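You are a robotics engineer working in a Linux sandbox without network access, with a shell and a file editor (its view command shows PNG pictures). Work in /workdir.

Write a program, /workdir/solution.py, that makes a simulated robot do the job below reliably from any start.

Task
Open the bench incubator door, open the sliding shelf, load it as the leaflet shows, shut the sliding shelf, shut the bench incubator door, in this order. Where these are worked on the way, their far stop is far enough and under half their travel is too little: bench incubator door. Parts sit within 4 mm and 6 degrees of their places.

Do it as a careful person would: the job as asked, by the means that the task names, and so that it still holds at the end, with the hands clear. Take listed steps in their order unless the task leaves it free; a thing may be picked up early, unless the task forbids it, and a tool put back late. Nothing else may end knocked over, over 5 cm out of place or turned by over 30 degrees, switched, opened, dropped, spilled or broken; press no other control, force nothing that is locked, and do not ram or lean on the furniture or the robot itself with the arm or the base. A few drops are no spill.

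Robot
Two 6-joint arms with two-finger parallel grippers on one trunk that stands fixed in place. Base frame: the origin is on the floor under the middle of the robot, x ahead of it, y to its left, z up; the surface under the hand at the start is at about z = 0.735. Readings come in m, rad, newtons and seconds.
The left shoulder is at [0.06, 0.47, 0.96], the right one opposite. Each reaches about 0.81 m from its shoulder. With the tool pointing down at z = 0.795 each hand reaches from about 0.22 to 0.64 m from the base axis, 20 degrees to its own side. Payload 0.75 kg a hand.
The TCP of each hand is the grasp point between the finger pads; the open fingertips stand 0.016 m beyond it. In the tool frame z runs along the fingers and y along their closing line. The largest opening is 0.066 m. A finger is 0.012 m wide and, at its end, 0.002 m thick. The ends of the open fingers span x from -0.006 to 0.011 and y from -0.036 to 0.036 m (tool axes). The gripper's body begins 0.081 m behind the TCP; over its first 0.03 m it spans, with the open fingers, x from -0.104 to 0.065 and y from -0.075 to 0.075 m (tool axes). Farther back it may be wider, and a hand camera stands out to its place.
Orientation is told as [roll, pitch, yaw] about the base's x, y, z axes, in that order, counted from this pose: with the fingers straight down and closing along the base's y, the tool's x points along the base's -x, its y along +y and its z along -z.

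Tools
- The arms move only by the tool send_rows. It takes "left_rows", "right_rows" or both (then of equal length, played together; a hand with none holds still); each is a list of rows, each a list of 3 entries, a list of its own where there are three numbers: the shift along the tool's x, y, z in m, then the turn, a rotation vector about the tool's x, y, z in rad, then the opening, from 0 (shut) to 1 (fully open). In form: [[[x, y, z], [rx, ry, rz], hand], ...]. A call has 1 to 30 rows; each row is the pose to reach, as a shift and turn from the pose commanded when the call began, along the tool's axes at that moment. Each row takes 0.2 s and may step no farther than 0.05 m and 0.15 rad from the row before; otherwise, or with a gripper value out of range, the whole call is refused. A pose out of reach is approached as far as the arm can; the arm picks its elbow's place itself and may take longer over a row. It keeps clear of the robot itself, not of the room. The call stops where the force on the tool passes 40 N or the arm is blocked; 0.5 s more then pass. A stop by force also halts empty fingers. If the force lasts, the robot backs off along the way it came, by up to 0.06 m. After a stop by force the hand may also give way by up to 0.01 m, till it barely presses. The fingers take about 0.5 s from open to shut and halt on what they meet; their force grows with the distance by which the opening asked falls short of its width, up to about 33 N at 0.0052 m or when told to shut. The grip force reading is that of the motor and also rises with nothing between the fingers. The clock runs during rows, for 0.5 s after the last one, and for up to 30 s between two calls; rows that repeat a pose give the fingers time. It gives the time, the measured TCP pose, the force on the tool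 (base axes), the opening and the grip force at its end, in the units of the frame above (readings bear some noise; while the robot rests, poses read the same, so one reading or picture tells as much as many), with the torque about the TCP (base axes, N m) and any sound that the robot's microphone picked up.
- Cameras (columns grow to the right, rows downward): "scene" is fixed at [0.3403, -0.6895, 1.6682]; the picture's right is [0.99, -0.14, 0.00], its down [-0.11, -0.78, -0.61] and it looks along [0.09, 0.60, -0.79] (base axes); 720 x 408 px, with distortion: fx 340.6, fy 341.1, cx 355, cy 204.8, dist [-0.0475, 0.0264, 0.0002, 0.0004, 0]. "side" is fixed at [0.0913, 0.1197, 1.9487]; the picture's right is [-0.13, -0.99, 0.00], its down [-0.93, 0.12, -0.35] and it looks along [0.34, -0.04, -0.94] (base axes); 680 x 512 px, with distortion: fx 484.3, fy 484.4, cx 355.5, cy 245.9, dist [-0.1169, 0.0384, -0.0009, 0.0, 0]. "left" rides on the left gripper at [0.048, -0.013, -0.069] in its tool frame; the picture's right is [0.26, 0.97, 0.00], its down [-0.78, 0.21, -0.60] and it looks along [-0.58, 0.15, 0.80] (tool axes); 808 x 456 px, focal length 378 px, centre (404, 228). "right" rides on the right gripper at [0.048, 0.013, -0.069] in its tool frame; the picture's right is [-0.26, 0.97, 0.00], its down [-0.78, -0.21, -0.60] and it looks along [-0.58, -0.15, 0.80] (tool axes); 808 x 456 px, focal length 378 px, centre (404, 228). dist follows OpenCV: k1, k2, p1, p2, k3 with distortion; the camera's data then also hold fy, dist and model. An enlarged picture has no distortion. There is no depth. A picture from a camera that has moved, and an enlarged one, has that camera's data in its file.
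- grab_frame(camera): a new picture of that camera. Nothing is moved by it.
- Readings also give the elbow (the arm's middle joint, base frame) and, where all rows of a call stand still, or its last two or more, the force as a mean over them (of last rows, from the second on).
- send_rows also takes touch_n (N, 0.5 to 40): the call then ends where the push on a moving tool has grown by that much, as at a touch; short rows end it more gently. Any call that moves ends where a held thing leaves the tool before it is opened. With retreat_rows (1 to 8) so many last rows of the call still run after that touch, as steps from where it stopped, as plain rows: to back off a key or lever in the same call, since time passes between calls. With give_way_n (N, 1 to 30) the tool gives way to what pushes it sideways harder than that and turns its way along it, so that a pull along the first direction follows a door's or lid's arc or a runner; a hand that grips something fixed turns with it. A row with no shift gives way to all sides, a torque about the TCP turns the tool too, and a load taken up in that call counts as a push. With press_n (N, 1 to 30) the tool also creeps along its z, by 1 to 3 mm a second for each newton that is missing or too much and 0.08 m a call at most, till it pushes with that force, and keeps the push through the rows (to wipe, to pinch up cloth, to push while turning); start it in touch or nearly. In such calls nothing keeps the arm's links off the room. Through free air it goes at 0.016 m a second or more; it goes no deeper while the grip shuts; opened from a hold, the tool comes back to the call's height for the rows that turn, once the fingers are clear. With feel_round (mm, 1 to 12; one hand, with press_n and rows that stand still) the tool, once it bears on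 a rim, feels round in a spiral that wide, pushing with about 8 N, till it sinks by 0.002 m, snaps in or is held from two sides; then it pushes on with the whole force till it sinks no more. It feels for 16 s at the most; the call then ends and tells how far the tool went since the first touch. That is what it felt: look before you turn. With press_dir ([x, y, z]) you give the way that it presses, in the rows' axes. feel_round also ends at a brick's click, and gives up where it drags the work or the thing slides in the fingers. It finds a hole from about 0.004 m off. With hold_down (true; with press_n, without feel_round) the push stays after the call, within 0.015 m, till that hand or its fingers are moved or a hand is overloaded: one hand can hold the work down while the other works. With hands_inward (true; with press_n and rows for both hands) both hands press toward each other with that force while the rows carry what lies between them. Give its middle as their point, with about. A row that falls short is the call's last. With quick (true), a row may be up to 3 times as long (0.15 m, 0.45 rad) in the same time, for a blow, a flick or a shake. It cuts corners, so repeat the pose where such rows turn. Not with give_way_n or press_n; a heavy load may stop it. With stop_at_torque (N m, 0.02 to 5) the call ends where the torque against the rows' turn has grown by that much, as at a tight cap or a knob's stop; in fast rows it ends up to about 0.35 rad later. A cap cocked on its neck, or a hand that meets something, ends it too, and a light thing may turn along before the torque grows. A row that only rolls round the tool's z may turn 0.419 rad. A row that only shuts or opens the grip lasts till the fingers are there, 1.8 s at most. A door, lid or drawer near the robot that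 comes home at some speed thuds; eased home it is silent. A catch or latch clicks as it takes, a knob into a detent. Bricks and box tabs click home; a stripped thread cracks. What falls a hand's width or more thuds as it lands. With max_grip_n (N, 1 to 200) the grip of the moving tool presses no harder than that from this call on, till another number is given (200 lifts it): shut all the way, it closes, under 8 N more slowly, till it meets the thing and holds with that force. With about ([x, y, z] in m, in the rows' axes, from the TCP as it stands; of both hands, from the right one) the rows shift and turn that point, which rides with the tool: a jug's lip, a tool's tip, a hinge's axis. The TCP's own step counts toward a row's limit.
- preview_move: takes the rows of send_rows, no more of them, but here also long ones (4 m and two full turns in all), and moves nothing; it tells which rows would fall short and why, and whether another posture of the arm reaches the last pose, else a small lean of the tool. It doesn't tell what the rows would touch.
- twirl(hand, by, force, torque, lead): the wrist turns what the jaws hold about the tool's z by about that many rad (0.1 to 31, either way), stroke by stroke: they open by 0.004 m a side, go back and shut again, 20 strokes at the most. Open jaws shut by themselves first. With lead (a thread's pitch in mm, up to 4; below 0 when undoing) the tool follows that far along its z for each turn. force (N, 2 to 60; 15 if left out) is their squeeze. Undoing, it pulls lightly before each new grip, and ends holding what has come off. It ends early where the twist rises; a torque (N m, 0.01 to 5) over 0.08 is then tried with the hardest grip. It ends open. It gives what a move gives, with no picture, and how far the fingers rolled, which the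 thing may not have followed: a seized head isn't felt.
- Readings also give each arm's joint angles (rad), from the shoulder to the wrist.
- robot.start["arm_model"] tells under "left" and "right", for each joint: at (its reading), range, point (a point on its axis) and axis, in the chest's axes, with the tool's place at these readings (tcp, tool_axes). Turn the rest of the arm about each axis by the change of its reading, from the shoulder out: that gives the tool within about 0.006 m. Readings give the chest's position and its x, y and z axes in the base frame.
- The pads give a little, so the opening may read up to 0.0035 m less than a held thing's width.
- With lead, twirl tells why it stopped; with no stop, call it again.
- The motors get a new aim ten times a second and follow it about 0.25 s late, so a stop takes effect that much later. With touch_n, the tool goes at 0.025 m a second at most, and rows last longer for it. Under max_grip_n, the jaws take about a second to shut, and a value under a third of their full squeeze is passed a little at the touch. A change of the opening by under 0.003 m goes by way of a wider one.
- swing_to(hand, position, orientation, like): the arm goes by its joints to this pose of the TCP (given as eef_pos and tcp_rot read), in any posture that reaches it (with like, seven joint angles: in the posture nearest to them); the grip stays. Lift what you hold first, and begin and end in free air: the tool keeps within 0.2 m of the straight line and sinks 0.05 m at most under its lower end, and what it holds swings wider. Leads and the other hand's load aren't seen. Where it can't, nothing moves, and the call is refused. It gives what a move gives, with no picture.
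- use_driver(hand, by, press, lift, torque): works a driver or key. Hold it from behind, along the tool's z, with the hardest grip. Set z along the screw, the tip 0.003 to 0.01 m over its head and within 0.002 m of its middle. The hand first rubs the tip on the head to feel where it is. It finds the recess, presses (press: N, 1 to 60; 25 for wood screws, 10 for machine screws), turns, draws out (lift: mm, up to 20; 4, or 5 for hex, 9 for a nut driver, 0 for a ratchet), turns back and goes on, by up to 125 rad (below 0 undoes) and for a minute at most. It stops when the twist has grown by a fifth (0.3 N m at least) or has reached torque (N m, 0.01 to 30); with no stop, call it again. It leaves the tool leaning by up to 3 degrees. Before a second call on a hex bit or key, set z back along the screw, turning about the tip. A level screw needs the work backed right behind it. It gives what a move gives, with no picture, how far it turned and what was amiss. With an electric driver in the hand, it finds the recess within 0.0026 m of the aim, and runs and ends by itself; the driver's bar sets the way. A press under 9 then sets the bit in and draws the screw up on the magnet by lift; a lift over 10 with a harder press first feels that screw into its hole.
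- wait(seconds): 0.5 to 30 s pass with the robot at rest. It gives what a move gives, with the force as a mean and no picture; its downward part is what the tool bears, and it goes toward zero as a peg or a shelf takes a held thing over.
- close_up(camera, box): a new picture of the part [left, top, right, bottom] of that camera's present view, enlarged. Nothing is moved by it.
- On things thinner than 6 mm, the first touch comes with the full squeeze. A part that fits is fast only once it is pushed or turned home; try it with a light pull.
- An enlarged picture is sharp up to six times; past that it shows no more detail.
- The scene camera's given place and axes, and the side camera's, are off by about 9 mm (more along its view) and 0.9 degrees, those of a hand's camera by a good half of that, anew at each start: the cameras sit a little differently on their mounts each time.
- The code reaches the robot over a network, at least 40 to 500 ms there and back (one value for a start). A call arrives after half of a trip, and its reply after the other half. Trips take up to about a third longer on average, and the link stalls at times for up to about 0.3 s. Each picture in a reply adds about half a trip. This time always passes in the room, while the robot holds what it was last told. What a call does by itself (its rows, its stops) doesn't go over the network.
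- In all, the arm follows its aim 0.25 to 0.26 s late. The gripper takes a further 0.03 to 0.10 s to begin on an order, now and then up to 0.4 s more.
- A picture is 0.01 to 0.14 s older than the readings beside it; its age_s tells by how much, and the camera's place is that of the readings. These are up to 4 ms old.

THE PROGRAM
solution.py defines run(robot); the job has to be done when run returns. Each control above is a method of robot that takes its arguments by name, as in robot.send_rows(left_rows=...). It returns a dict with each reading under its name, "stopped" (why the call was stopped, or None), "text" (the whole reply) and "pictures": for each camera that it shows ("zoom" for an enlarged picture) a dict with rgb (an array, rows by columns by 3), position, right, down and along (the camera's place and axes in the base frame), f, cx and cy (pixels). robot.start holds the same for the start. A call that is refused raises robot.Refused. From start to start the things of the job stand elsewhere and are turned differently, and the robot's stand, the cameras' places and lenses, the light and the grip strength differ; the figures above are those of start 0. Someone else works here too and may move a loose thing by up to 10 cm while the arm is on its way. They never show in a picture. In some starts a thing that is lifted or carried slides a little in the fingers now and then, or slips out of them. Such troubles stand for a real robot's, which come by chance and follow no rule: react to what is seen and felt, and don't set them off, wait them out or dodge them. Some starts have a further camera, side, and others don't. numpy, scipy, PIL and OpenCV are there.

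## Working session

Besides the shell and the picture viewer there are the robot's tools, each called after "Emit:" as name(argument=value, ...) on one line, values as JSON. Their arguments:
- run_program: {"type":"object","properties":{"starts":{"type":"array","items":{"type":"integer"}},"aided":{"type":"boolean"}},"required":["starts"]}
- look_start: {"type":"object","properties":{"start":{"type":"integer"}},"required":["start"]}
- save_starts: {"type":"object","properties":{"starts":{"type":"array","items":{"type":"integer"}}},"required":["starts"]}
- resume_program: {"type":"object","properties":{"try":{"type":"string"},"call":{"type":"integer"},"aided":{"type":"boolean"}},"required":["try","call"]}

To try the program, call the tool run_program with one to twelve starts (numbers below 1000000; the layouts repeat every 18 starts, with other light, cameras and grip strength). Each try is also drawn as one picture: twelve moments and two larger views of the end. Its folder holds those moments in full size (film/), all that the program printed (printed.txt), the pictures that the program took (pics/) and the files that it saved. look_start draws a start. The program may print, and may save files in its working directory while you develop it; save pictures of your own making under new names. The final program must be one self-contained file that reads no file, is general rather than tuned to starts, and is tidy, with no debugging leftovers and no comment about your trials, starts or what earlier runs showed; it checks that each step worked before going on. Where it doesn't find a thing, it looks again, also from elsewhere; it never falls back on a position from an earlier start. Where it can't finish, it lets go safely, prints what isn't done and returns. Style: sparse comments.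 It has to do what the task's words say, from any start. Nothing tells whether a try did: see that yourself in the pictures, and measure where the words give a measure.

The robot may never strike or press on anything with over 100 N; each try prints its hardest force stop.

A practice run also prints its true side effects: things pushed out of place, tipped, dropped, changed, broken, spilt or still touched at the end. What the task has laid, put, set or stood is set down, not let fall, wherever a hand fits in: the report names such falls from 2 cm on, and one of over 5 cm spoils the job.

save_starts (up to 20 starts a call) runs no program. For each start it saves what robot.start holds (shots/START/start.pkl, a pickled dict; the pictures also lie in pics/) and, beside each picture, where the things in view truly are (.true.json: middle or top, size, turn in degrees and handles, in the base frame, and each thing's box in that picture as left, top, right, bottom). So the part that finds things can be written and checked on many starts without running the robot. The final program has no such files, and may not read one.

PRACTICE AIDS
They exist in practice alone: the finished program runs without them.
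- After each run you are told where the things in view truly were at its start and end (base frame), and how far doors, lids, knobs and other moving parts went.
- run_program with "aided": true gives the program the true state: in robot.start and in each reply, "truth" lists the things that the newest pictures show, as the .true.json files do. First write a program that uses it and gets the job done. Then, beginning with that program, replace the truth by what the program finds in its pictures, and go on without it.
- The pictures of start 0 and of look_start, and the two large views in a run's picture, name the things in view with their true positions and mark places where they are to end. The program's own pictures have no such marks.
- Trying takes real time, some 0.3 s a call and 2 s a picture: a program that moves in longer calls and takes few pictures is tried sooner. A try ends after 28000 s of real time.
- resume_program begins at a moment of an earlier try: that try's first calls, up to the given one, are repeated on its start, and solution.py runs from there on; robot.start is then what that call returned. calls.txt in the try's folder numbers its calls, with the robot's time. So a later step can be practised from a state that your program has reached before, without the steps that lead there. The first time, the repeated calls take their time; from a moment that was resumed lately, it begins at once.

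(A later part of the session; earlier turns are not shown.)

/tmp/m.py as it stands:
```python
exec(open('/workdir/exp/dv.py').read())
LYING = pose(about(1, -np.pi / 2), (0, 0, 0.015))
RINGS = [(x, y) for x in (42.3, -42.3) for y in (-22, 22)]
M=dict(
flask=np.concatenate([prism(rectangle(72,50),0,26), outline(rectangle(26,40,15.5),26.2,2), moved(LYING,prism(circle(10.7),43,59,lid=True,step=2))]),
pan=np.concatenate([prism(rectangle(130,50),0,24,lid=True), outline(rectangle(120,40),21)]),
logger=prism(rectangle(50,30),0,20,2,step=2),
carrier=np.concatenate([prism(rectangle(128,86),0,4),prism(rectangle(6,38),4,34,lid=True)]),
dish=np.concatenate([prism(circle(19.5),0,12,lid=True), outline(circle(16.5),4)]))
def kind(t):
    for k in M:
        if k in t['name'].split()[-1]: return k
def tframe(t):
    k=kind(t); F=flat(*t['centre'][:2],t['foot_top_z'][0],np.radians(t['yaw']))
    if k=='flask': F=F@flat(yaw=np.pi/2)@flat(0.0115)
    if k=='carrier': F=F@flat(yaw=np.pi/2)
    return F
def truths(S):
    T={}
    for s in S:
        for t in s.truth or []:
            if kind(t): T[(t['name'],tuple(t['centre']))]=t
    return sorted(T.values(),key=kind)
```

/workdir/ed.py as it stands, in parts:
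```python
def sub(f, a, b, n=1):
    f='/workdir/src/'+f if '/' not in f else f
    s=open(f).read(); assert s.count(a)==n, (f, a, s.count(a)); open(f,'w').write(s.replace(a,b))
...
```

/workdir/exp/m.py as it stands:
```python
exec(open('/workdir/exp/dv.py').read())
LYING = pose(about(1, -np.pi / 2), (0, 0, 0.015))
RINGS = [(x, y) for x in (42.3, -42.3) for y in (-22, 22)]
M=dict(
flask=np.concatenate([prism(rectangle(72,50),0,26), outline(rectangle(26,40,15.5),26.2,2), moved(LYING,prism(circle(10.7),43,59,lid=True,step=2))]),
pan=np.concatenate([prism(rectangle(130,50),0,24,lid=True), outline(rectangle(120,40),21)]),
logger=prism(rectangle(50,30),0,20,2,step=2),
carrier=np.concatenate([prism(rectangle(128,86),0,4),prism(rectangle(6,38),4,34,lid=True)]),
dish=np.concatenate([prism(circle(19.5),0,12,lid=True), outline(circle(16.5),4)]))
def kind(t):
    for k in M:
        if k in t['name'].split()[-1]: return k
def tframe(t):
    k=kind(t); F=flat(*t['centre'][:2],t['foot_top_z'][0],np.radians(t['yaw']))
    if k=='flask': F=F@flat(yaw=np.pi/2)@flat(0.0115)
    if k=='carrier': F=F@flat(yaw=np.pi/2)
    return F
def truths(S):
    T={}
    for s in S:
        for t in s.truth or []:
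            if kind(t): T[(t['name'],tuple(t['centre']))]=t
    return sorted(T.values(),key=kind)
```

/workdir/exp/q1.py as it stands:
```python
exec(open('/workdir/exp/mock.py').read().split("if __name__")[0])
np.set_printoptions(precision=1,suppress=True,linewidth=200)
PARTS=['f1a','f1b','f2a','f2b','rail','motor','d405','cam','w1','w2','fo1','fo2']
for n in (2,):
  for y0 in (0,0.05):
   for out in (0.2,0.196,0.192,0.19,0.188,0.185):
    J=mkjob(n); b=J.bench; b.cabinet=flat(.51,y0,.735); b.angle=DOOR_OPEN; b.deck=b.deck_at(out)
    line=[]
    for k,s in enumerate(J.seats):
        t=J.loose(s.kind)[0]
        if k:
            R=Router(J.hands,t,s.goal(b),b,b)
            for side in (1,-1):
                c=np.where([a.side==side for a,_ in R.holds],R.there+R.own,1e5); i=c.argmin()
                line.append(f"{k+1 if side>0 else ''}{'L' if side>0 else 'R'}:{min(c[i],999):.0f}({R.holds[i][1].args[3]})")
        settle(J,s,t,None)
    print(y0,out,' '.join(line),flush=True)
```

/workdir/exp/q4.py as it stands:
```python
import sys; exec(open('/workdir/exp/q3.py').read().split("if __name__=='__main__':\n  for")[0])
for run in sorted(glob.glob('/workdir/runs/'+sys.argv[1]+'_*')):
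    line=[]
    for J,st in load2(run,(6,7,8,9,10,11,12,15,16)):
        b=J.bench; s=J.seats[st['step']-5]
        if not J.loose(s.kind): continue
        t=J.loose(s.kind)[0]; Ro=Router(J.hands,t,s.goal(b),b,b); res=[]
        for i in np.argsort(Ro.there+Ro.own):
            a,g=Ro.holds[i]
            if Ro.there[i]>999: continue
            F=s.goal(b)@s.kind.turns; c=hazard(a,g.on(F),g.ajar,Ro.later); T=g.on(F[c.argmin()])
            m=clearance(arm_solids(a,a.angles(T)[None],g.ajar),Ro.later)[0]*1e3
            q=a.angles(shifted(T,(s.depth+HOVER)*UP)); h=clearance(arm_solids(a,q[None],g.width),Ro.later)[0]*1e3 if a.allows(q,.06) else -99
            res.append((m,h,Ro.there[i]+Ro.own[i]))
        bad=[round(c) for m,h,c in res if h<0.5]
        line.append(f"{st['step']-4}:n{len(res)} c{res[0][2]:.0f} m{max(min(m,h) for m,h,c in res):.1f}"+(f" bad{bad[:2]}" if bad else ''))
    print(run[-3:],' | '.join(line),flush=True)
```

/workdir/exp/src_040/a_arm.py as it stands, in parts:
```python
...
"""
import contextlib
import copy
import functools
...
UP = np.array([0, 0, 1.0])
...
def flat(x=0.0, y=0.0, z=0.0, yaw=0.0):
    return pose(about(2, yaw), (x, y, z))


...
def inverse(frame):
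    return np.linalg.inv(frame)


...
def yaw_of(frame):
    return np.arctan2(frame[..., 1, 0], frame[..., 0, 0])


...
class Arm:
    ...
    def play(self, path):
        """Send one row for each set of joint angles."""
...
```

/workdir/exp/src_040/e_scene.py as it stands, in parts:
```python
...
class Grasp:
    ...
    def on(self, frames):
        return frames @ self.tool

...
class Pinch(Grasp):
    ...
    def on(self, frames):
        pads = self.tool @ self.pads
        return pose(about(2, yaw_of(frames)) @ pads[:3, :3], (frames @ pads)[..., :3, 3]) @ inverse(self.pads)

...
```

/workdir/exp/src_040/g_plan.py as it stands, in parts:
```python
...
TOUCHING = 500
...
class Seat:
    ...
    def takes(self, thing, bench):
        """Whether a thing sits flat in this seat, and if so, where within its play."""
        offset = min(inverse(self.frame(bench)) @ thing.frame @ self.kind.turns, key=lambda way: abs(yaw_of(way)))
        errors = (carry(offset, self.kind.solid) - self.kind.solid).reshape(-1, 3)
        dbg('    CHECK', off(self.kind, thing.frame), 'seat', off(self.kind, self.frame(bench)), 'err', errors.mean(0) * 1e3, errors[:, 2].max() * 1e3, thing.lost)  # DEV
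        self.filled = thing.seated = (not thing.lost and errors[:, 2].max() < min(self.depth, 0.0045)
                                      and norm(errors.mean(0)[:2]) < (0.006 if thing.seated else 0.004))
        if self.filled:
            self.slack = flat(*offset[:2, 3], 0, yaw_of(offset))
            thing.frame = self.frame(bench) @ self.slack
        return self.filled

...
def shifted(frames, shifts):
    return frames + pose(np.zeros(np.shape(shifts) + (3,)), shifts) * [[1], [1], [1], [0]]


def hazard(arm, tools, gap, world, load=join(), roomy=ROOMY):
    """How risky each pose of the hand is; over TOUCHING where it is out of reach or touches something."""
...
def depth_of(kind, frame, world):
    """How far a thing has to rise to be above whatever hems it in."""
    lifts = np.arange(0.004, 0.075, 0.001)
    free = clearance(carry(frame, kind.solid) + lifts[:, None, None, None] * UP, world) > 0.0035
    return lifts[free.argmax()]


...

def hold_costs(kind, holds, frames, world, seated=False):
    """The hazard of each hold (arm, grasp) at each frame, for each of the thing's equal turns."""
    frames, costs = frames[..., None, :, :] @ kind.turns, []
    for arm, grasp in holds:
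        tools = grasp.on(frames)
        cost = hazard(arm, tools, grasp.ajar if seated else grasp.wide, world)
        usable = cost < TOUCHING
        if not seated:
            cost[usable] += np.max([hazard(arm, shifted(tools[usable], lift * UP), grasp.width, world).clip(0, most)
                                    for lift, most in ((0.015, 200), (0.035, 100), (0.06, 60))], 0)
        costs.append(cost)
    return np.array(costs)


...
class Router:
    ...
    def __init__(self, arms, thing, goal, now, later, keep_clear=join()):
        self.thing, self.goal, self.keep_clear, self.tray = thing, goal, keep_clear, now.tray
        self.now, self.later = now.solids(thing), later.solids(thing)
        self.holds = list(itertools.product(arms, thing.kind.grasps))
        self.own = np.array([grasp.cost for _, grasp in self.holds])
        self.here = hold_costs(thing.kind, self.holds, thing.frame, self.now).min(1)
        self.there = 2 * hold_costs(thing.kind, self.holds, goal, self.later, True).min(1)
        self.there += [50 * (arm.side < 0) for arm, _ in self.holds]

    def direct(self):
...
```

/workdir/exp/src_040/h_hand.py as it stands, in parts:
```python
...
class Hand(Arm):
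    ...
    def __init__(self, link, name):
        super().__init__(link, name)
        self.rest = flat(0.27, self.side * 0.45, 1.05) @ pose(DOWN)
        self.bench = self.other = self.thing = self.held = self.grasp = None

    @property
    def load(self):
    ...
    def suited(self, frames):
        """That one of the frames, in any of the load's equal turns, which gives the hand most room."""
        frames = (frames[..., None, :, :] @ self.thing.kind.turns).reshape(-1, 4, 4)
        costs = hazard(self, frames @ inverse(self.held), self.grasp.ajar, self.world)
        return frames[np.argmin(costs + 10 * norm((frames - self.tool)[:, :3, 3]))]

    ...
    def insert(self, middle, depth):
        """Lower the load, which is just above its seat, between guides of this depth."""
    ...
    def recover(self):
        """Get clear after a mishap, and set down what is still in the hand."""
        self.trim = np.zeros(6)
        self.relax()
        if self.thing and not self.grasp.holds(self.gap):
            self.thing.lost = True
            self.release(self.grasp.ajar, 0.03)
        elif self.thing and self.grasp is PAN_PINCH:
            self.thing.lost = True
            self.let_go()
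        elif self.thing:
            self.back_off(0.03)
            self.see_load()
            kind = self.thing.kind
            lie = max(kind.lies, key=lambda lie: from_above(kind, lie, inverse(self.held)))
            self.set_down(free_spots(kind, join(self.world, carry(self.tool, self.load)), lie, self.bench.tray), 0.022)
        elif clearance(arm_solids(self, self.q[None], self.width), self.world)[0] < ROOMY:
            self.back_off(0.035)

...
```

```bash
cd /workdir; sed -n 1,30p src/a_arm.py; cat ed.py final.sh mk.sh; python3 - <<'EOF'
import sys; sys.path.insert(0,'/workdir')
from ed import sub
sub('g_plan.py','''            self.slack = flat(*offset[:2, 3], 0, yaw_of(offset))
''','''            self.slack = flat() if self.base else flat(*offset[:2, 3], 0, yaw_of(offset))
''')
sub('g_plan.py','''"""Whether a thing sits flat in this seat, and if so, where within its play."""''','''"""Whether a thing sits flat in this seat, and if so, where within the play of the guides."""''')
sub('g_plan.py','''def hold_costs(kind, holds, frames, world, seated=False):
    """The hazard of each hold (arm, grasp) at each frame, for each of the thing's equal turns."""
    frames, costs = frames[..., None, :, :] @ kind.turns, []
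    for arm, grasp in holds:
        tools = grasp.on(frames)
        cost = hazard(arm, tools, grasp.ajar if seated else grasp.wide, world)
        usable = cost < TOUCHING
        if not seated:
            cost[usable] += np.max([hazard(arm, shifted(tools[usable], lift * UP), grasp.width, world).clip(0, most)
                                    for lift, most in ((0.015, 200), (0.035, 100), (0.06, 60))], 0)
        costs.append(cost)
    return np.array(costs)
''','''def hold_costs(kind, holds, frames, world):
    """The hazard of each hold (arm, grasp) at each frame, for each of the thing's equal turns."""
    frames, costs = frames[..., None, :, :] @ kind.turns, []
    for arm, grasp in holds:
        tools = grasp.on(frames)
        cost = hazard(arm, tools, grasp.wide, world)
        usable = cost < TOUCHING
        cost[usable] += np.max([hazard(arm, shifted(tools[usable], lift * UP), grasp.width, world).clip(0, most)
                                for lift, most in ((0.015, 200), (0.035, 100), (0.06, 60))], 0)
        costs.append(cost)
    return np.array(costs)


def seat_costs(arm, grasp, tools, depth, world):
    """The hazard of letting go at each pose, and of anything in the way down into a seat this deep."""
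    costs = hazard(arm, tools, grasp.ajar, world)
    usable = costs < TOUCHING
    above = hazard(arm, shifted(tools[usable], max(depth + 0.002, 0.01) * UP), grasp.width, world)
    costs[usable] += above * (above > TOUCHING)
    return costs
''')
sub('g_plan.py','''        self.own = np.array([grasp.cost for _, grasp in self.holds])
        self.here = hold_costs(thing.kind, self.holds, thing.frame, self.now).min(1)
        self.there = 2 * hold_costs(thing.kind, self.holds, goal, self.later, True).min(1)
        self.there += [50 * (arm.side < 0) for arm, _ in self.holds]
''','''        self.own = np.array([grasp.cost + 40 * np.clip(arm.mishaps[grasp] - 1, 0, 4) for arm, grasp in self.holds])
        self.here = hold_costs(thing.kind, self.holds, thing.frame, self.now).min(1)
        goals, depth = goal @ thing.kind.turns, depth_of(thing.kind, goal, self.later)
        self.there = np.array([2 * seat_costs(arm, grasp, grasp.on(goals), depth, self.later).min()
                               + 50 * (arm.side < 0) for arm, grasp in self.holds])
''')
sub('h_hand.py','''        self.bench = self.other = self.thing = self.held = self.grasp = None
''','''        self.bench = self.other = self.thing = self.held = self.grasp = None
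        self.mishaps = collections.Counter()
''')
sub('h_hand.py','''        costs = hazard(self, frames @ inverse(self.held), self.grasp.ajar, self.world)
''','''        depth = depth_of(self.thing.kind, frames[0], self.world)
        costs = seat_costs(self, self.grasp, frames @ inverse(self.held), depth, self.world)
''')
sub('h_hand.py','''        """Get clear after a mishap, and set down what is still in the hand."""
        self.trim = np.zeros(6)
''','''        """Get clear after a mishap, count it against the grasp, and set down what is still in the hand."""
        self.mishaps[self.grasp] += bool(self.thing)
        self.trim = np.zeros(6)
''')
sub('a_arm.py','import contextlib\n','import collections\nimport contextlib\n')
EOF
grep -n "hold_costs" src/*; ./mk.sh; python3 exp/q1.py & python3 exp/q4.py 041; wait
```

```text
"""Load a bench incubator as its leaflet shows, with two soft arms and their hand cameras.

A sweep of pictures calibrates both arms and finds the incubator and the parts by their edges.
Each move is planned against a box model of the bench, and each step is checked in new pictures.
"""
import contextlib
import copy
import functools
import itertools

import cv2
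import numpy as np
from scipy import ndimage, sparse
from scipy.sparse.csgraph import dijkstra
from scipy.spatial.transform import Rotation

DOWN = np.diag([-1.0, 1.0, -1.0])
UP = np.array([0, 0, 1.0])
SPAN = 0.066
TIP = 0.0164
PAD = 0.0033
WRIST = np.array([0, 0, 0, 1, 1, 1])
RANDOM = np.random.default_rng(0)


class Mishap(Exception):
    """A step went wrong."""


class Retry(Mishap):
def sub(f, a, b, n=1):
    f='/workdir/src/'+f if '/' not in f else f
    s=open(f).read(); assert s.count(a)==n, (f, a, s.count(a)); open(f,'w').write(s.replace(a,b))
def between(f, a, b, new):
    f='/workdir/src/'+f if '/' not in f else f
    s=open(f).read(); assert s.count(a)==1,(a,s.count(a)); i=s.index(a); j=s.index(b,i+1) if b else len(s); open(f,'w').write(s[:i]+new+s[j:])
#!/bin/bash
# builds the final solution.py (no dev lines)
cd /workdir; cat src/[a-y]_*.py | grep -v '# DEV$' > solution.py
python3 -m py_compile solution.py && rm -rf __pycache__
awk 'length>120{print "LONG",NR,length}' solution.py; grep -n 'dbg\|DEV\|os\.\|open(\|pickle\|off(' solution.py | grep -v 'back_off\|reopen\|in_the_open'; wc -l solution.py
#!/bin/bash
# mk.sh [extra.py | 'python line' ...] : builds the development solution
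cd /workdir; cat src/*.py > solution.py
for f in "$@"; do if [ -f "$f" ]; then cat "$f" >> solution.py; else echo "$f" >> solution.py; fi; done
python3 -m py_compile solution.py && rm -rf __pycache__
src/g_plan.py:303:def hold_costs(kind, holds, frames, world):
src/g_plan.py:365:        self.here = hold_costs(thing.kind, self.holds, thing.frame, self.now).min(1)
src/g_plan.py:377:        totals = hold_costs(self.thing.kind, [self.holds[k] for k in order], spots, world).min(2) + costs[order, None]
src/h_hand.py:98:            costs = hold_costs(kind, [(self, grasp)], thing.frame, self.bench.solids(thing))
324 2:n8 c27 m3.9 | 3:n15 c0 m15.0 | 4:n10 c6 m6.8 | 5:n2 c45 m1.5 | 6:n19 c5 m7.0 | 7:n16 c5 m7.0 | 8:n34 c19 m7.8 | 11:n16 c70 m1.8 | 12:n55 c32 m4.8
0 0.2 2L:27(-0.75) R:999(0.0) 3L:0(0.0) R:82(-0.75) 4L:6(0.15) R:167(-0.79) 5L:37(-0.45) R:999(0.65) 6L:5(0.0) R:60(0.45) 7L:5(0.0) R:82(0.45) 8L:31(-0.35) R:81(-0.35) 9L:5(-0.5) R:52(-0.25) 10L:2(-0.5) R:52(-0.5) 11L:63(-0.7) R:107(-0.7) 12L:36(-0.45) R:82(-0.35) 13L:27(-0.55) R:60(0.25)
325 2:n6 c30 m3.9 | 3:n14 c0 m15.0 | 4:n10 c6 m6.8 | 5:n2 c42 m1.5 | 6:n17 c5 m7.0 | 7:n16 c5 m7.0 | 8:n26 c26 m6.0 | 11:n7 c91 m1.7 | 12:n50 c32 m4.8
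0 0.196 2L:31(-0.75) R:999(0.0) 3L:0(0.0) R:82(-0.75) 4L:6(0.15) R:170(-0.79) 5L:40(-0.45) R:999(0.65) 6L:5(0.0) R:62(0.45) 7L:5(0.0) R:85(0.45) 8L:31(-0.35) R:81(-0.35) 9L:5(-0.5) R:52(-0.25) 10L:2(-0.5) R:52(-0.5) 11L:62(-0.7) R:105(-0.7) 12L:38(-0.35) R:82(-0.35) 13L:28(-0.55) R:59(0.25)
326 2:n6 c36 m3.9 | 3:n16 c0 m15.0 | 4:n11 c6 m6.8 | 5:n2 c43 m1.5 | 6:n21 c5 m7.0 | 7:n18 c5 m7.0 | 8:n23 c31 m5.1 | 11:n15 c65 m1.8 | 12:n64 c38 m4.8
327 2:n8 c26 m4.0 | 3:n14 c0 m15.0 | 4:n11 c6 m6.8 | 5:n2 c24 m3.3 | 6:n17 c5 m7.0 | 7:n16 c5 m7.0 | 8:n34 c9 m7.8 | 11:n13 c71 m1.8 | 12:n56 c32 m4.8
0 0.192 2L:39(0.75) R:999(0.0) 3L:0(0.0) R:82(-0.75) 4L:6(0.15) R:174(-0.79) 5L:46(-0.45) R:999(0.65) 6L:5(0.0) R:64(0.45) 7L:5(0.0) R:88(0.45) 8L:31(-0.35) R:81(-0.35) 9L:5(-0.5) R:53(-0.25) 10L:2(-0.5) R:52(-0.5) 11L:62(-0.7) R:104(-0.7) 12L:38(-0.35) R:82(-0.35) 13L:30(-0.7) R:58(0.0)
328 2:n8 c29 m3.9 | 3:n14 c0 m15.0 | 4:n10 c6 m6.8 | 5:n2 c40 m1.5 | 6:n19 c5 m7.0 | 7:n16 c5 m7.0 | 8:n33 c18 m7.8 | 11:n12 c74 m1.8 | 12:n53 c32 m4.8
0 0.19 2L:40(0.75) R:999(0.0) 3L:0(0.0) R:82(-0.75) 4L:6(0.3) R:176(-0.79) 5L:52(-0.45) R:999(0.65) 6L:5(0.0) R:65(0.45) 7L:5(0.0) R:90(0.45) 8L:31(-0.35) R:81(-0.35) 9L:5(-0.5) R:54(-0.25) 10L:2(-0.5) R:52(-0.5) 11L:62(-0.7) R:104(-0.7) 12L:38(-0.35) R:82(-0.35) 13L:29(-0.7) R:57(0.0)
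329 2:n8 c27 m3.9 | 3:n17 c0 m15.0 | 4:n12 c6 m6.8 | 5:n2 c36 m2.3 | 6:n21 c5 m7.0 | 7:n18 c5 m7.0 | 8:n23 c31 m5.1 | 11:n9 c77 m1.7 | 12:n52 c38 m4.8
330 2:n8 c27 m3.9 | 3:n15 c0 m15.0 | 4:n11 c6 m6.8 | 5:n1 c39 m1.5 | 6:n19 c5 m7.0 | 7:n16 c5 m7.0 | 8:n33 c13 m7.8 | 11:n11 c74 m1.8 | 12:n59 c32 m4.8
0 0.188 2L:42(0.75) R:999(0.0) 3L:0(0.0) R:82(-0.75) 4L:6(0.3) R:178(-0.79) 5L:62(-0.45) R:999(0.65) 6L:5(0.0) R:66(-0.45) 7L:5(0.0) R:92(0.45) 8L:31(-0.35) R:81(-0.35) 9L:5(-0.5) R:55(-0.5) 10L:2(-0.5) R:52(-0.5) 11L:62(-0.55) R:104(-0.55) 12L:38(-0.35) R:82(-0.35) 13L:28(-0.7) R:56(0.0)
331 2:n8 c28 m3.9 | 3:n15 c0 m15.0 | 4:n11 c6 m6.8 | 5:n2 c40 m1.5 | 6:n17 c5 m7.0 | 7:n16 c5 m7.0 | 8:n34 c10 m7.8 | 11:n12 c76 m1.8 | 12:n55 c32 m4.8
0 0.185 2L:49(0.75) R:999(0.0) 3L:1(0.0) R:82(-0.75) 4L:6(0.3) R:181(-0.79) 5L:999(0.3) R:999(0.65) 6L:5(0.0) R:66(-0.45) 7L:5(0.0) R:94(0.45) 8L:31(-0.35) R:81(-0.35) 9L:7(-0.5) R:55(-0.5) 10L:2(-0.5) R:52(-0.5) 11L:61(-0.55) R:103(-0.55) 12L:38(-0.35) R:82(-0.35) 13L:28(-0.7) R:55(0.0)
332 2:n8 c29 m3.9 | 3:n17 c0 m15.0 | 4:n11 c6 m6.8 | 5:n1 c39 m1.5 | 6:n23 c5 m7.0 | 7:n18 c5 m7.0 | 8:n24 c31 m5.1 | 11:n17 c63 m1.8 | 12:n58 c38 m4.8
0.05 0.2 2L:27(-0.75) R:999(0.0) 3L:0(0.0) R:132(0.75) 4L:6(0.15) R:999(0.0) 5L:25(0.15) R:999(-0.79) 6L:5(0.0) R:138(0.79) 7L:5(0.0) R:154(0.79) 8L:9(0.0) R:81(-0.45) 9L:2(-0.25) R:76(-0.5) 10L:1(-0.25) R:52(-0.75) 11L:72(-0.7) R:108(-0.7) 12L:32(-0.35) R:82(-0.35) 13L:25(-0.45) R:74(0.0)
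333 2:n6 c32 m3.9 | 3:n14 c0 m15.0 | 4:n10 c6 m6.8 | 5:n2 c43 m1.5 | 6:n17 c5 m7.0 | 7:n16 c5 m7.0 | 8:n34 c8 m7.8 | 11:n16 c70 m1.8 | 12:n57 c32 m4.8
0.05 0.196 2L:31(-0.75) R:999(0.0) 3L:0(0.0) R:137(0.75) 4L:6(0.15) R:999(0.0) 5L:41(-0.45) R:999(-0.92) 6L:5(0.0) R:138(0.79) 7L:5(0.0) R:153(0.79) 8L:12(0.0) R:81(-0.45) 9L:2(-0.25) R:78(-0.5) 10L:1(-0.25) R:52(-0.75) 11L:71(-0.7) R:107(-0.7) 12L:32(-0.35) R:82(-0.35) 13L:25(-0.45) R:74(0.0)
334 2:n8 c28 m3.9 | 3:n15 c0 m15.0 | 4:n11 c6 m6.8 | 5:n2 c40 m1.5 | 6:n17 c5 m7.0 | 7:n16 c5 m7.0 | 8:n34 c12 m7.8 | 11:n14 c71 m1.8 | 12:n55 c32 m4.8
0.05 0.192 2L:39(0.75) R:999(0.0) 3L:0(0.0) R:999(0.0) 4L:6(0.15) R:999(0.0) 5L:47(-0.45) R:999(-0.92) 6L:5(0.0) R:138(0.79) 7L:5(0.0) R:154(0.79) 8L:15(0.0) R:81(-0.45) 9L:2(-0.25) R:83(-0.55) 10L:1(-0.25) R:52(-0.75) 11L:70(-0.7) R:105(-0.55) 12L:32(-0.35) R:82(-0.35) 13L:25(-0.45) R:75(-0.45)
335 2:n6 c36 m3.9 | 3:n15 c0 m15.0 | 4:n10 c6 m6.8 | 5:n2 c47 m1.5 | 6:n17 c5 m7.0 | 7:n16 c5 m7.0 | 8:n34 c13 m7.8 | 11:n14 c71 m1.8 | 12:n55 c32 m4.8
0.05 0.19 2L:40(0.75) R:999(0.0) 3L:0(0.0) R:999(0.0) 4L:6(0.3) R:999(0.0) 5L:53(-0.45) R:999(-0.92) 6L:5(0.0) R:138(0.79) 7L:5(0.0) R:154(0.79) 8L:17(0.0) R:81(-0.45) 9L:2(-0.25) R:83(-0.55) 10L:1(-0.25) R:52(-0.75) 11L:69(-0.7) R:105(-0.55) 12L:32(-0.35) R:82(-0.35) 13L:25(-0.45) R:75(0.0)
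0.05 0.188 2L:42(0.75) R:999(0.0) 3L:0(0.0) R:999(0.0) 4L:6(0.3) R:999(0.0) 5L:62(-0.45) R:999(-0.92) 6L:5(0.0) R:138(0.79) 7L:5(0.0) R:155(0.79) 8L:18(0.0) R:81(-0.45) 9L:2(-0.25) R:83(-0.55) 10L:1(-0.25) R:52(-0.75) 11L:69(-0.7) R:104(-0.55) 12L:32(-0.35) R:82(-0.35) 13L:25(-0.45) R:75(0.0)
0.05 0.185 2L:49(0.75) R:999(0.0) 3L:1(0.0) R:999(0.0) 4L:6(0.3) R:999(0.0) 5L:999(0.3) R:999(-0.92) 6L:5(0.0) R:138(0.79) 7L:5(0.0) R:157(0.79) 8L:24(0.0) R:82(-0.45) 9L:2(-0.25) R:83(-0.55) 10L:1(-0.25) R:53(-0.75) 11L:68(-0.7) R:103(-0.55) 12L:32(-0.35) R:82(-0.35) 13L:25(-0.45) R:74(-0.25)
```

```bash
cd /workdir; (python3 exp/mock.py 2 5 11 > /tmp/m1.txt 2>&1 &  (K=4 OUT=.185 V=1 python3 exp/mock.py 2 | grep -v search | cut -c1-150; python3 exp/mock.py 8 13) > /tmp/m2.txt 2>&1; wait); cat /tmp/m1.txt /tmp/m2.txt
```

```text
2 ok {'rows': 6324, 'pics': 166, 'moves': 23, 'worst': np.float64(167.58274351743412), 'margin': 0.015} 113
5 ok {'rows': 6403, 'pics': 166, 'moves': 23, 'worst': np.float64(168.8979070270362), 'margin': 0.011} 114
11 ok {'rows': 6629, 'pics': 178, 'moves': 26, 'worst': np.float64(188.84202405035182), 'margin': 0.015} 115
15s dish right 238 (38.5, 0, 11, 0.45, 0, 0.0, 0.0) [ 0.28 -0.2 ] (array([ 0.34, -0.25]), np.float64(0.0))
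22s dish right 83 (38.5, 0, 10, 0.0, 0, 0.0, 0.0) [ 0.34 -0.25] (array([ 0.28, -0.05]), np.float64(0.0))
25s dish left 45 (38.5, 0, 10, 0.15, 0, 0.0, 0.0) [ 0.28 -0.05] None
36s dish right 51 (38.5, 0, 10, 0.0, 0, 0.0, 0.0) [ 0.46 -0.35] (array([ 0.28, -0.02]), np.float64(0.0))
38s dish left 12 (38.5, 0, 10, 0.0, 0, 0.0, 0.0) [ 0.27 -0.02] None
45s dish right 54 (38.5, 0, 10, -0.15, 0, 0.0, 0.0) [ 0.33 -0.51] (array([0.27, 0.03]), np.float64(0.0))
47s dish left 12 (38.5, 0, 10, 0.0, 0, 0.0, 0.0) [0.27 0.03] None
50s orange flask left 42 (21, -51, 15, -0.35, 0, 0.0, 0) [0.33 0.24] None
53s orange flask left 24 (50, 8, 20, -0.5, 0, 0.0, 0.0) [0.45 0.25] None
56s orange flask left 35 (21, -51, 15, 0.0, 0, 0.0, -0.45) [0.34 0.4 ] None
59s blue flask left 82 (21, -51, 15, -0.45, 0, 0.0, -0.55) [0.46 0.39] None
66s blue flask left 62 (50, 0, 20, 0.0, 0, 0.0, 0.0) [0.35 0.32] (array([0.34, 0.25]), np.float64(3.14))
70s blue flask left 41 (21, -51, 15, -0.45, 0, 0.0, -0.3) [0.34 0.25] None
73s blue flask left 41 (21, -51, 15, 0.0, 0, 0.0, -0.55) [0.46 0.32] None
2 ok {'rows': 3346, 'pics': 102, 'moves': 14, 'worst': np.float64(237.74292201798477), 'margin': 0.02} 74
8 ok {'rows': 6196, 'pics': 162, 'moves': 22, 'worst': np.float64(80.44158241023024), 'margin': 0.011} 104
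13 ok {'rows': 6265, 'pics': 166, 'moves': 23, 'worst': np.float64(213.49885647672644), 'margin': 0.015} 102
```

```bash
cd /workdir; ./final.sh; cp solution.py exp/final_043.py; rm -rf exp/src_043; cp -r src exp/src_043; diff exp/final_040.py solution.py | grep -c '^[<>]'
```

```text
2110 solution.py
37
```

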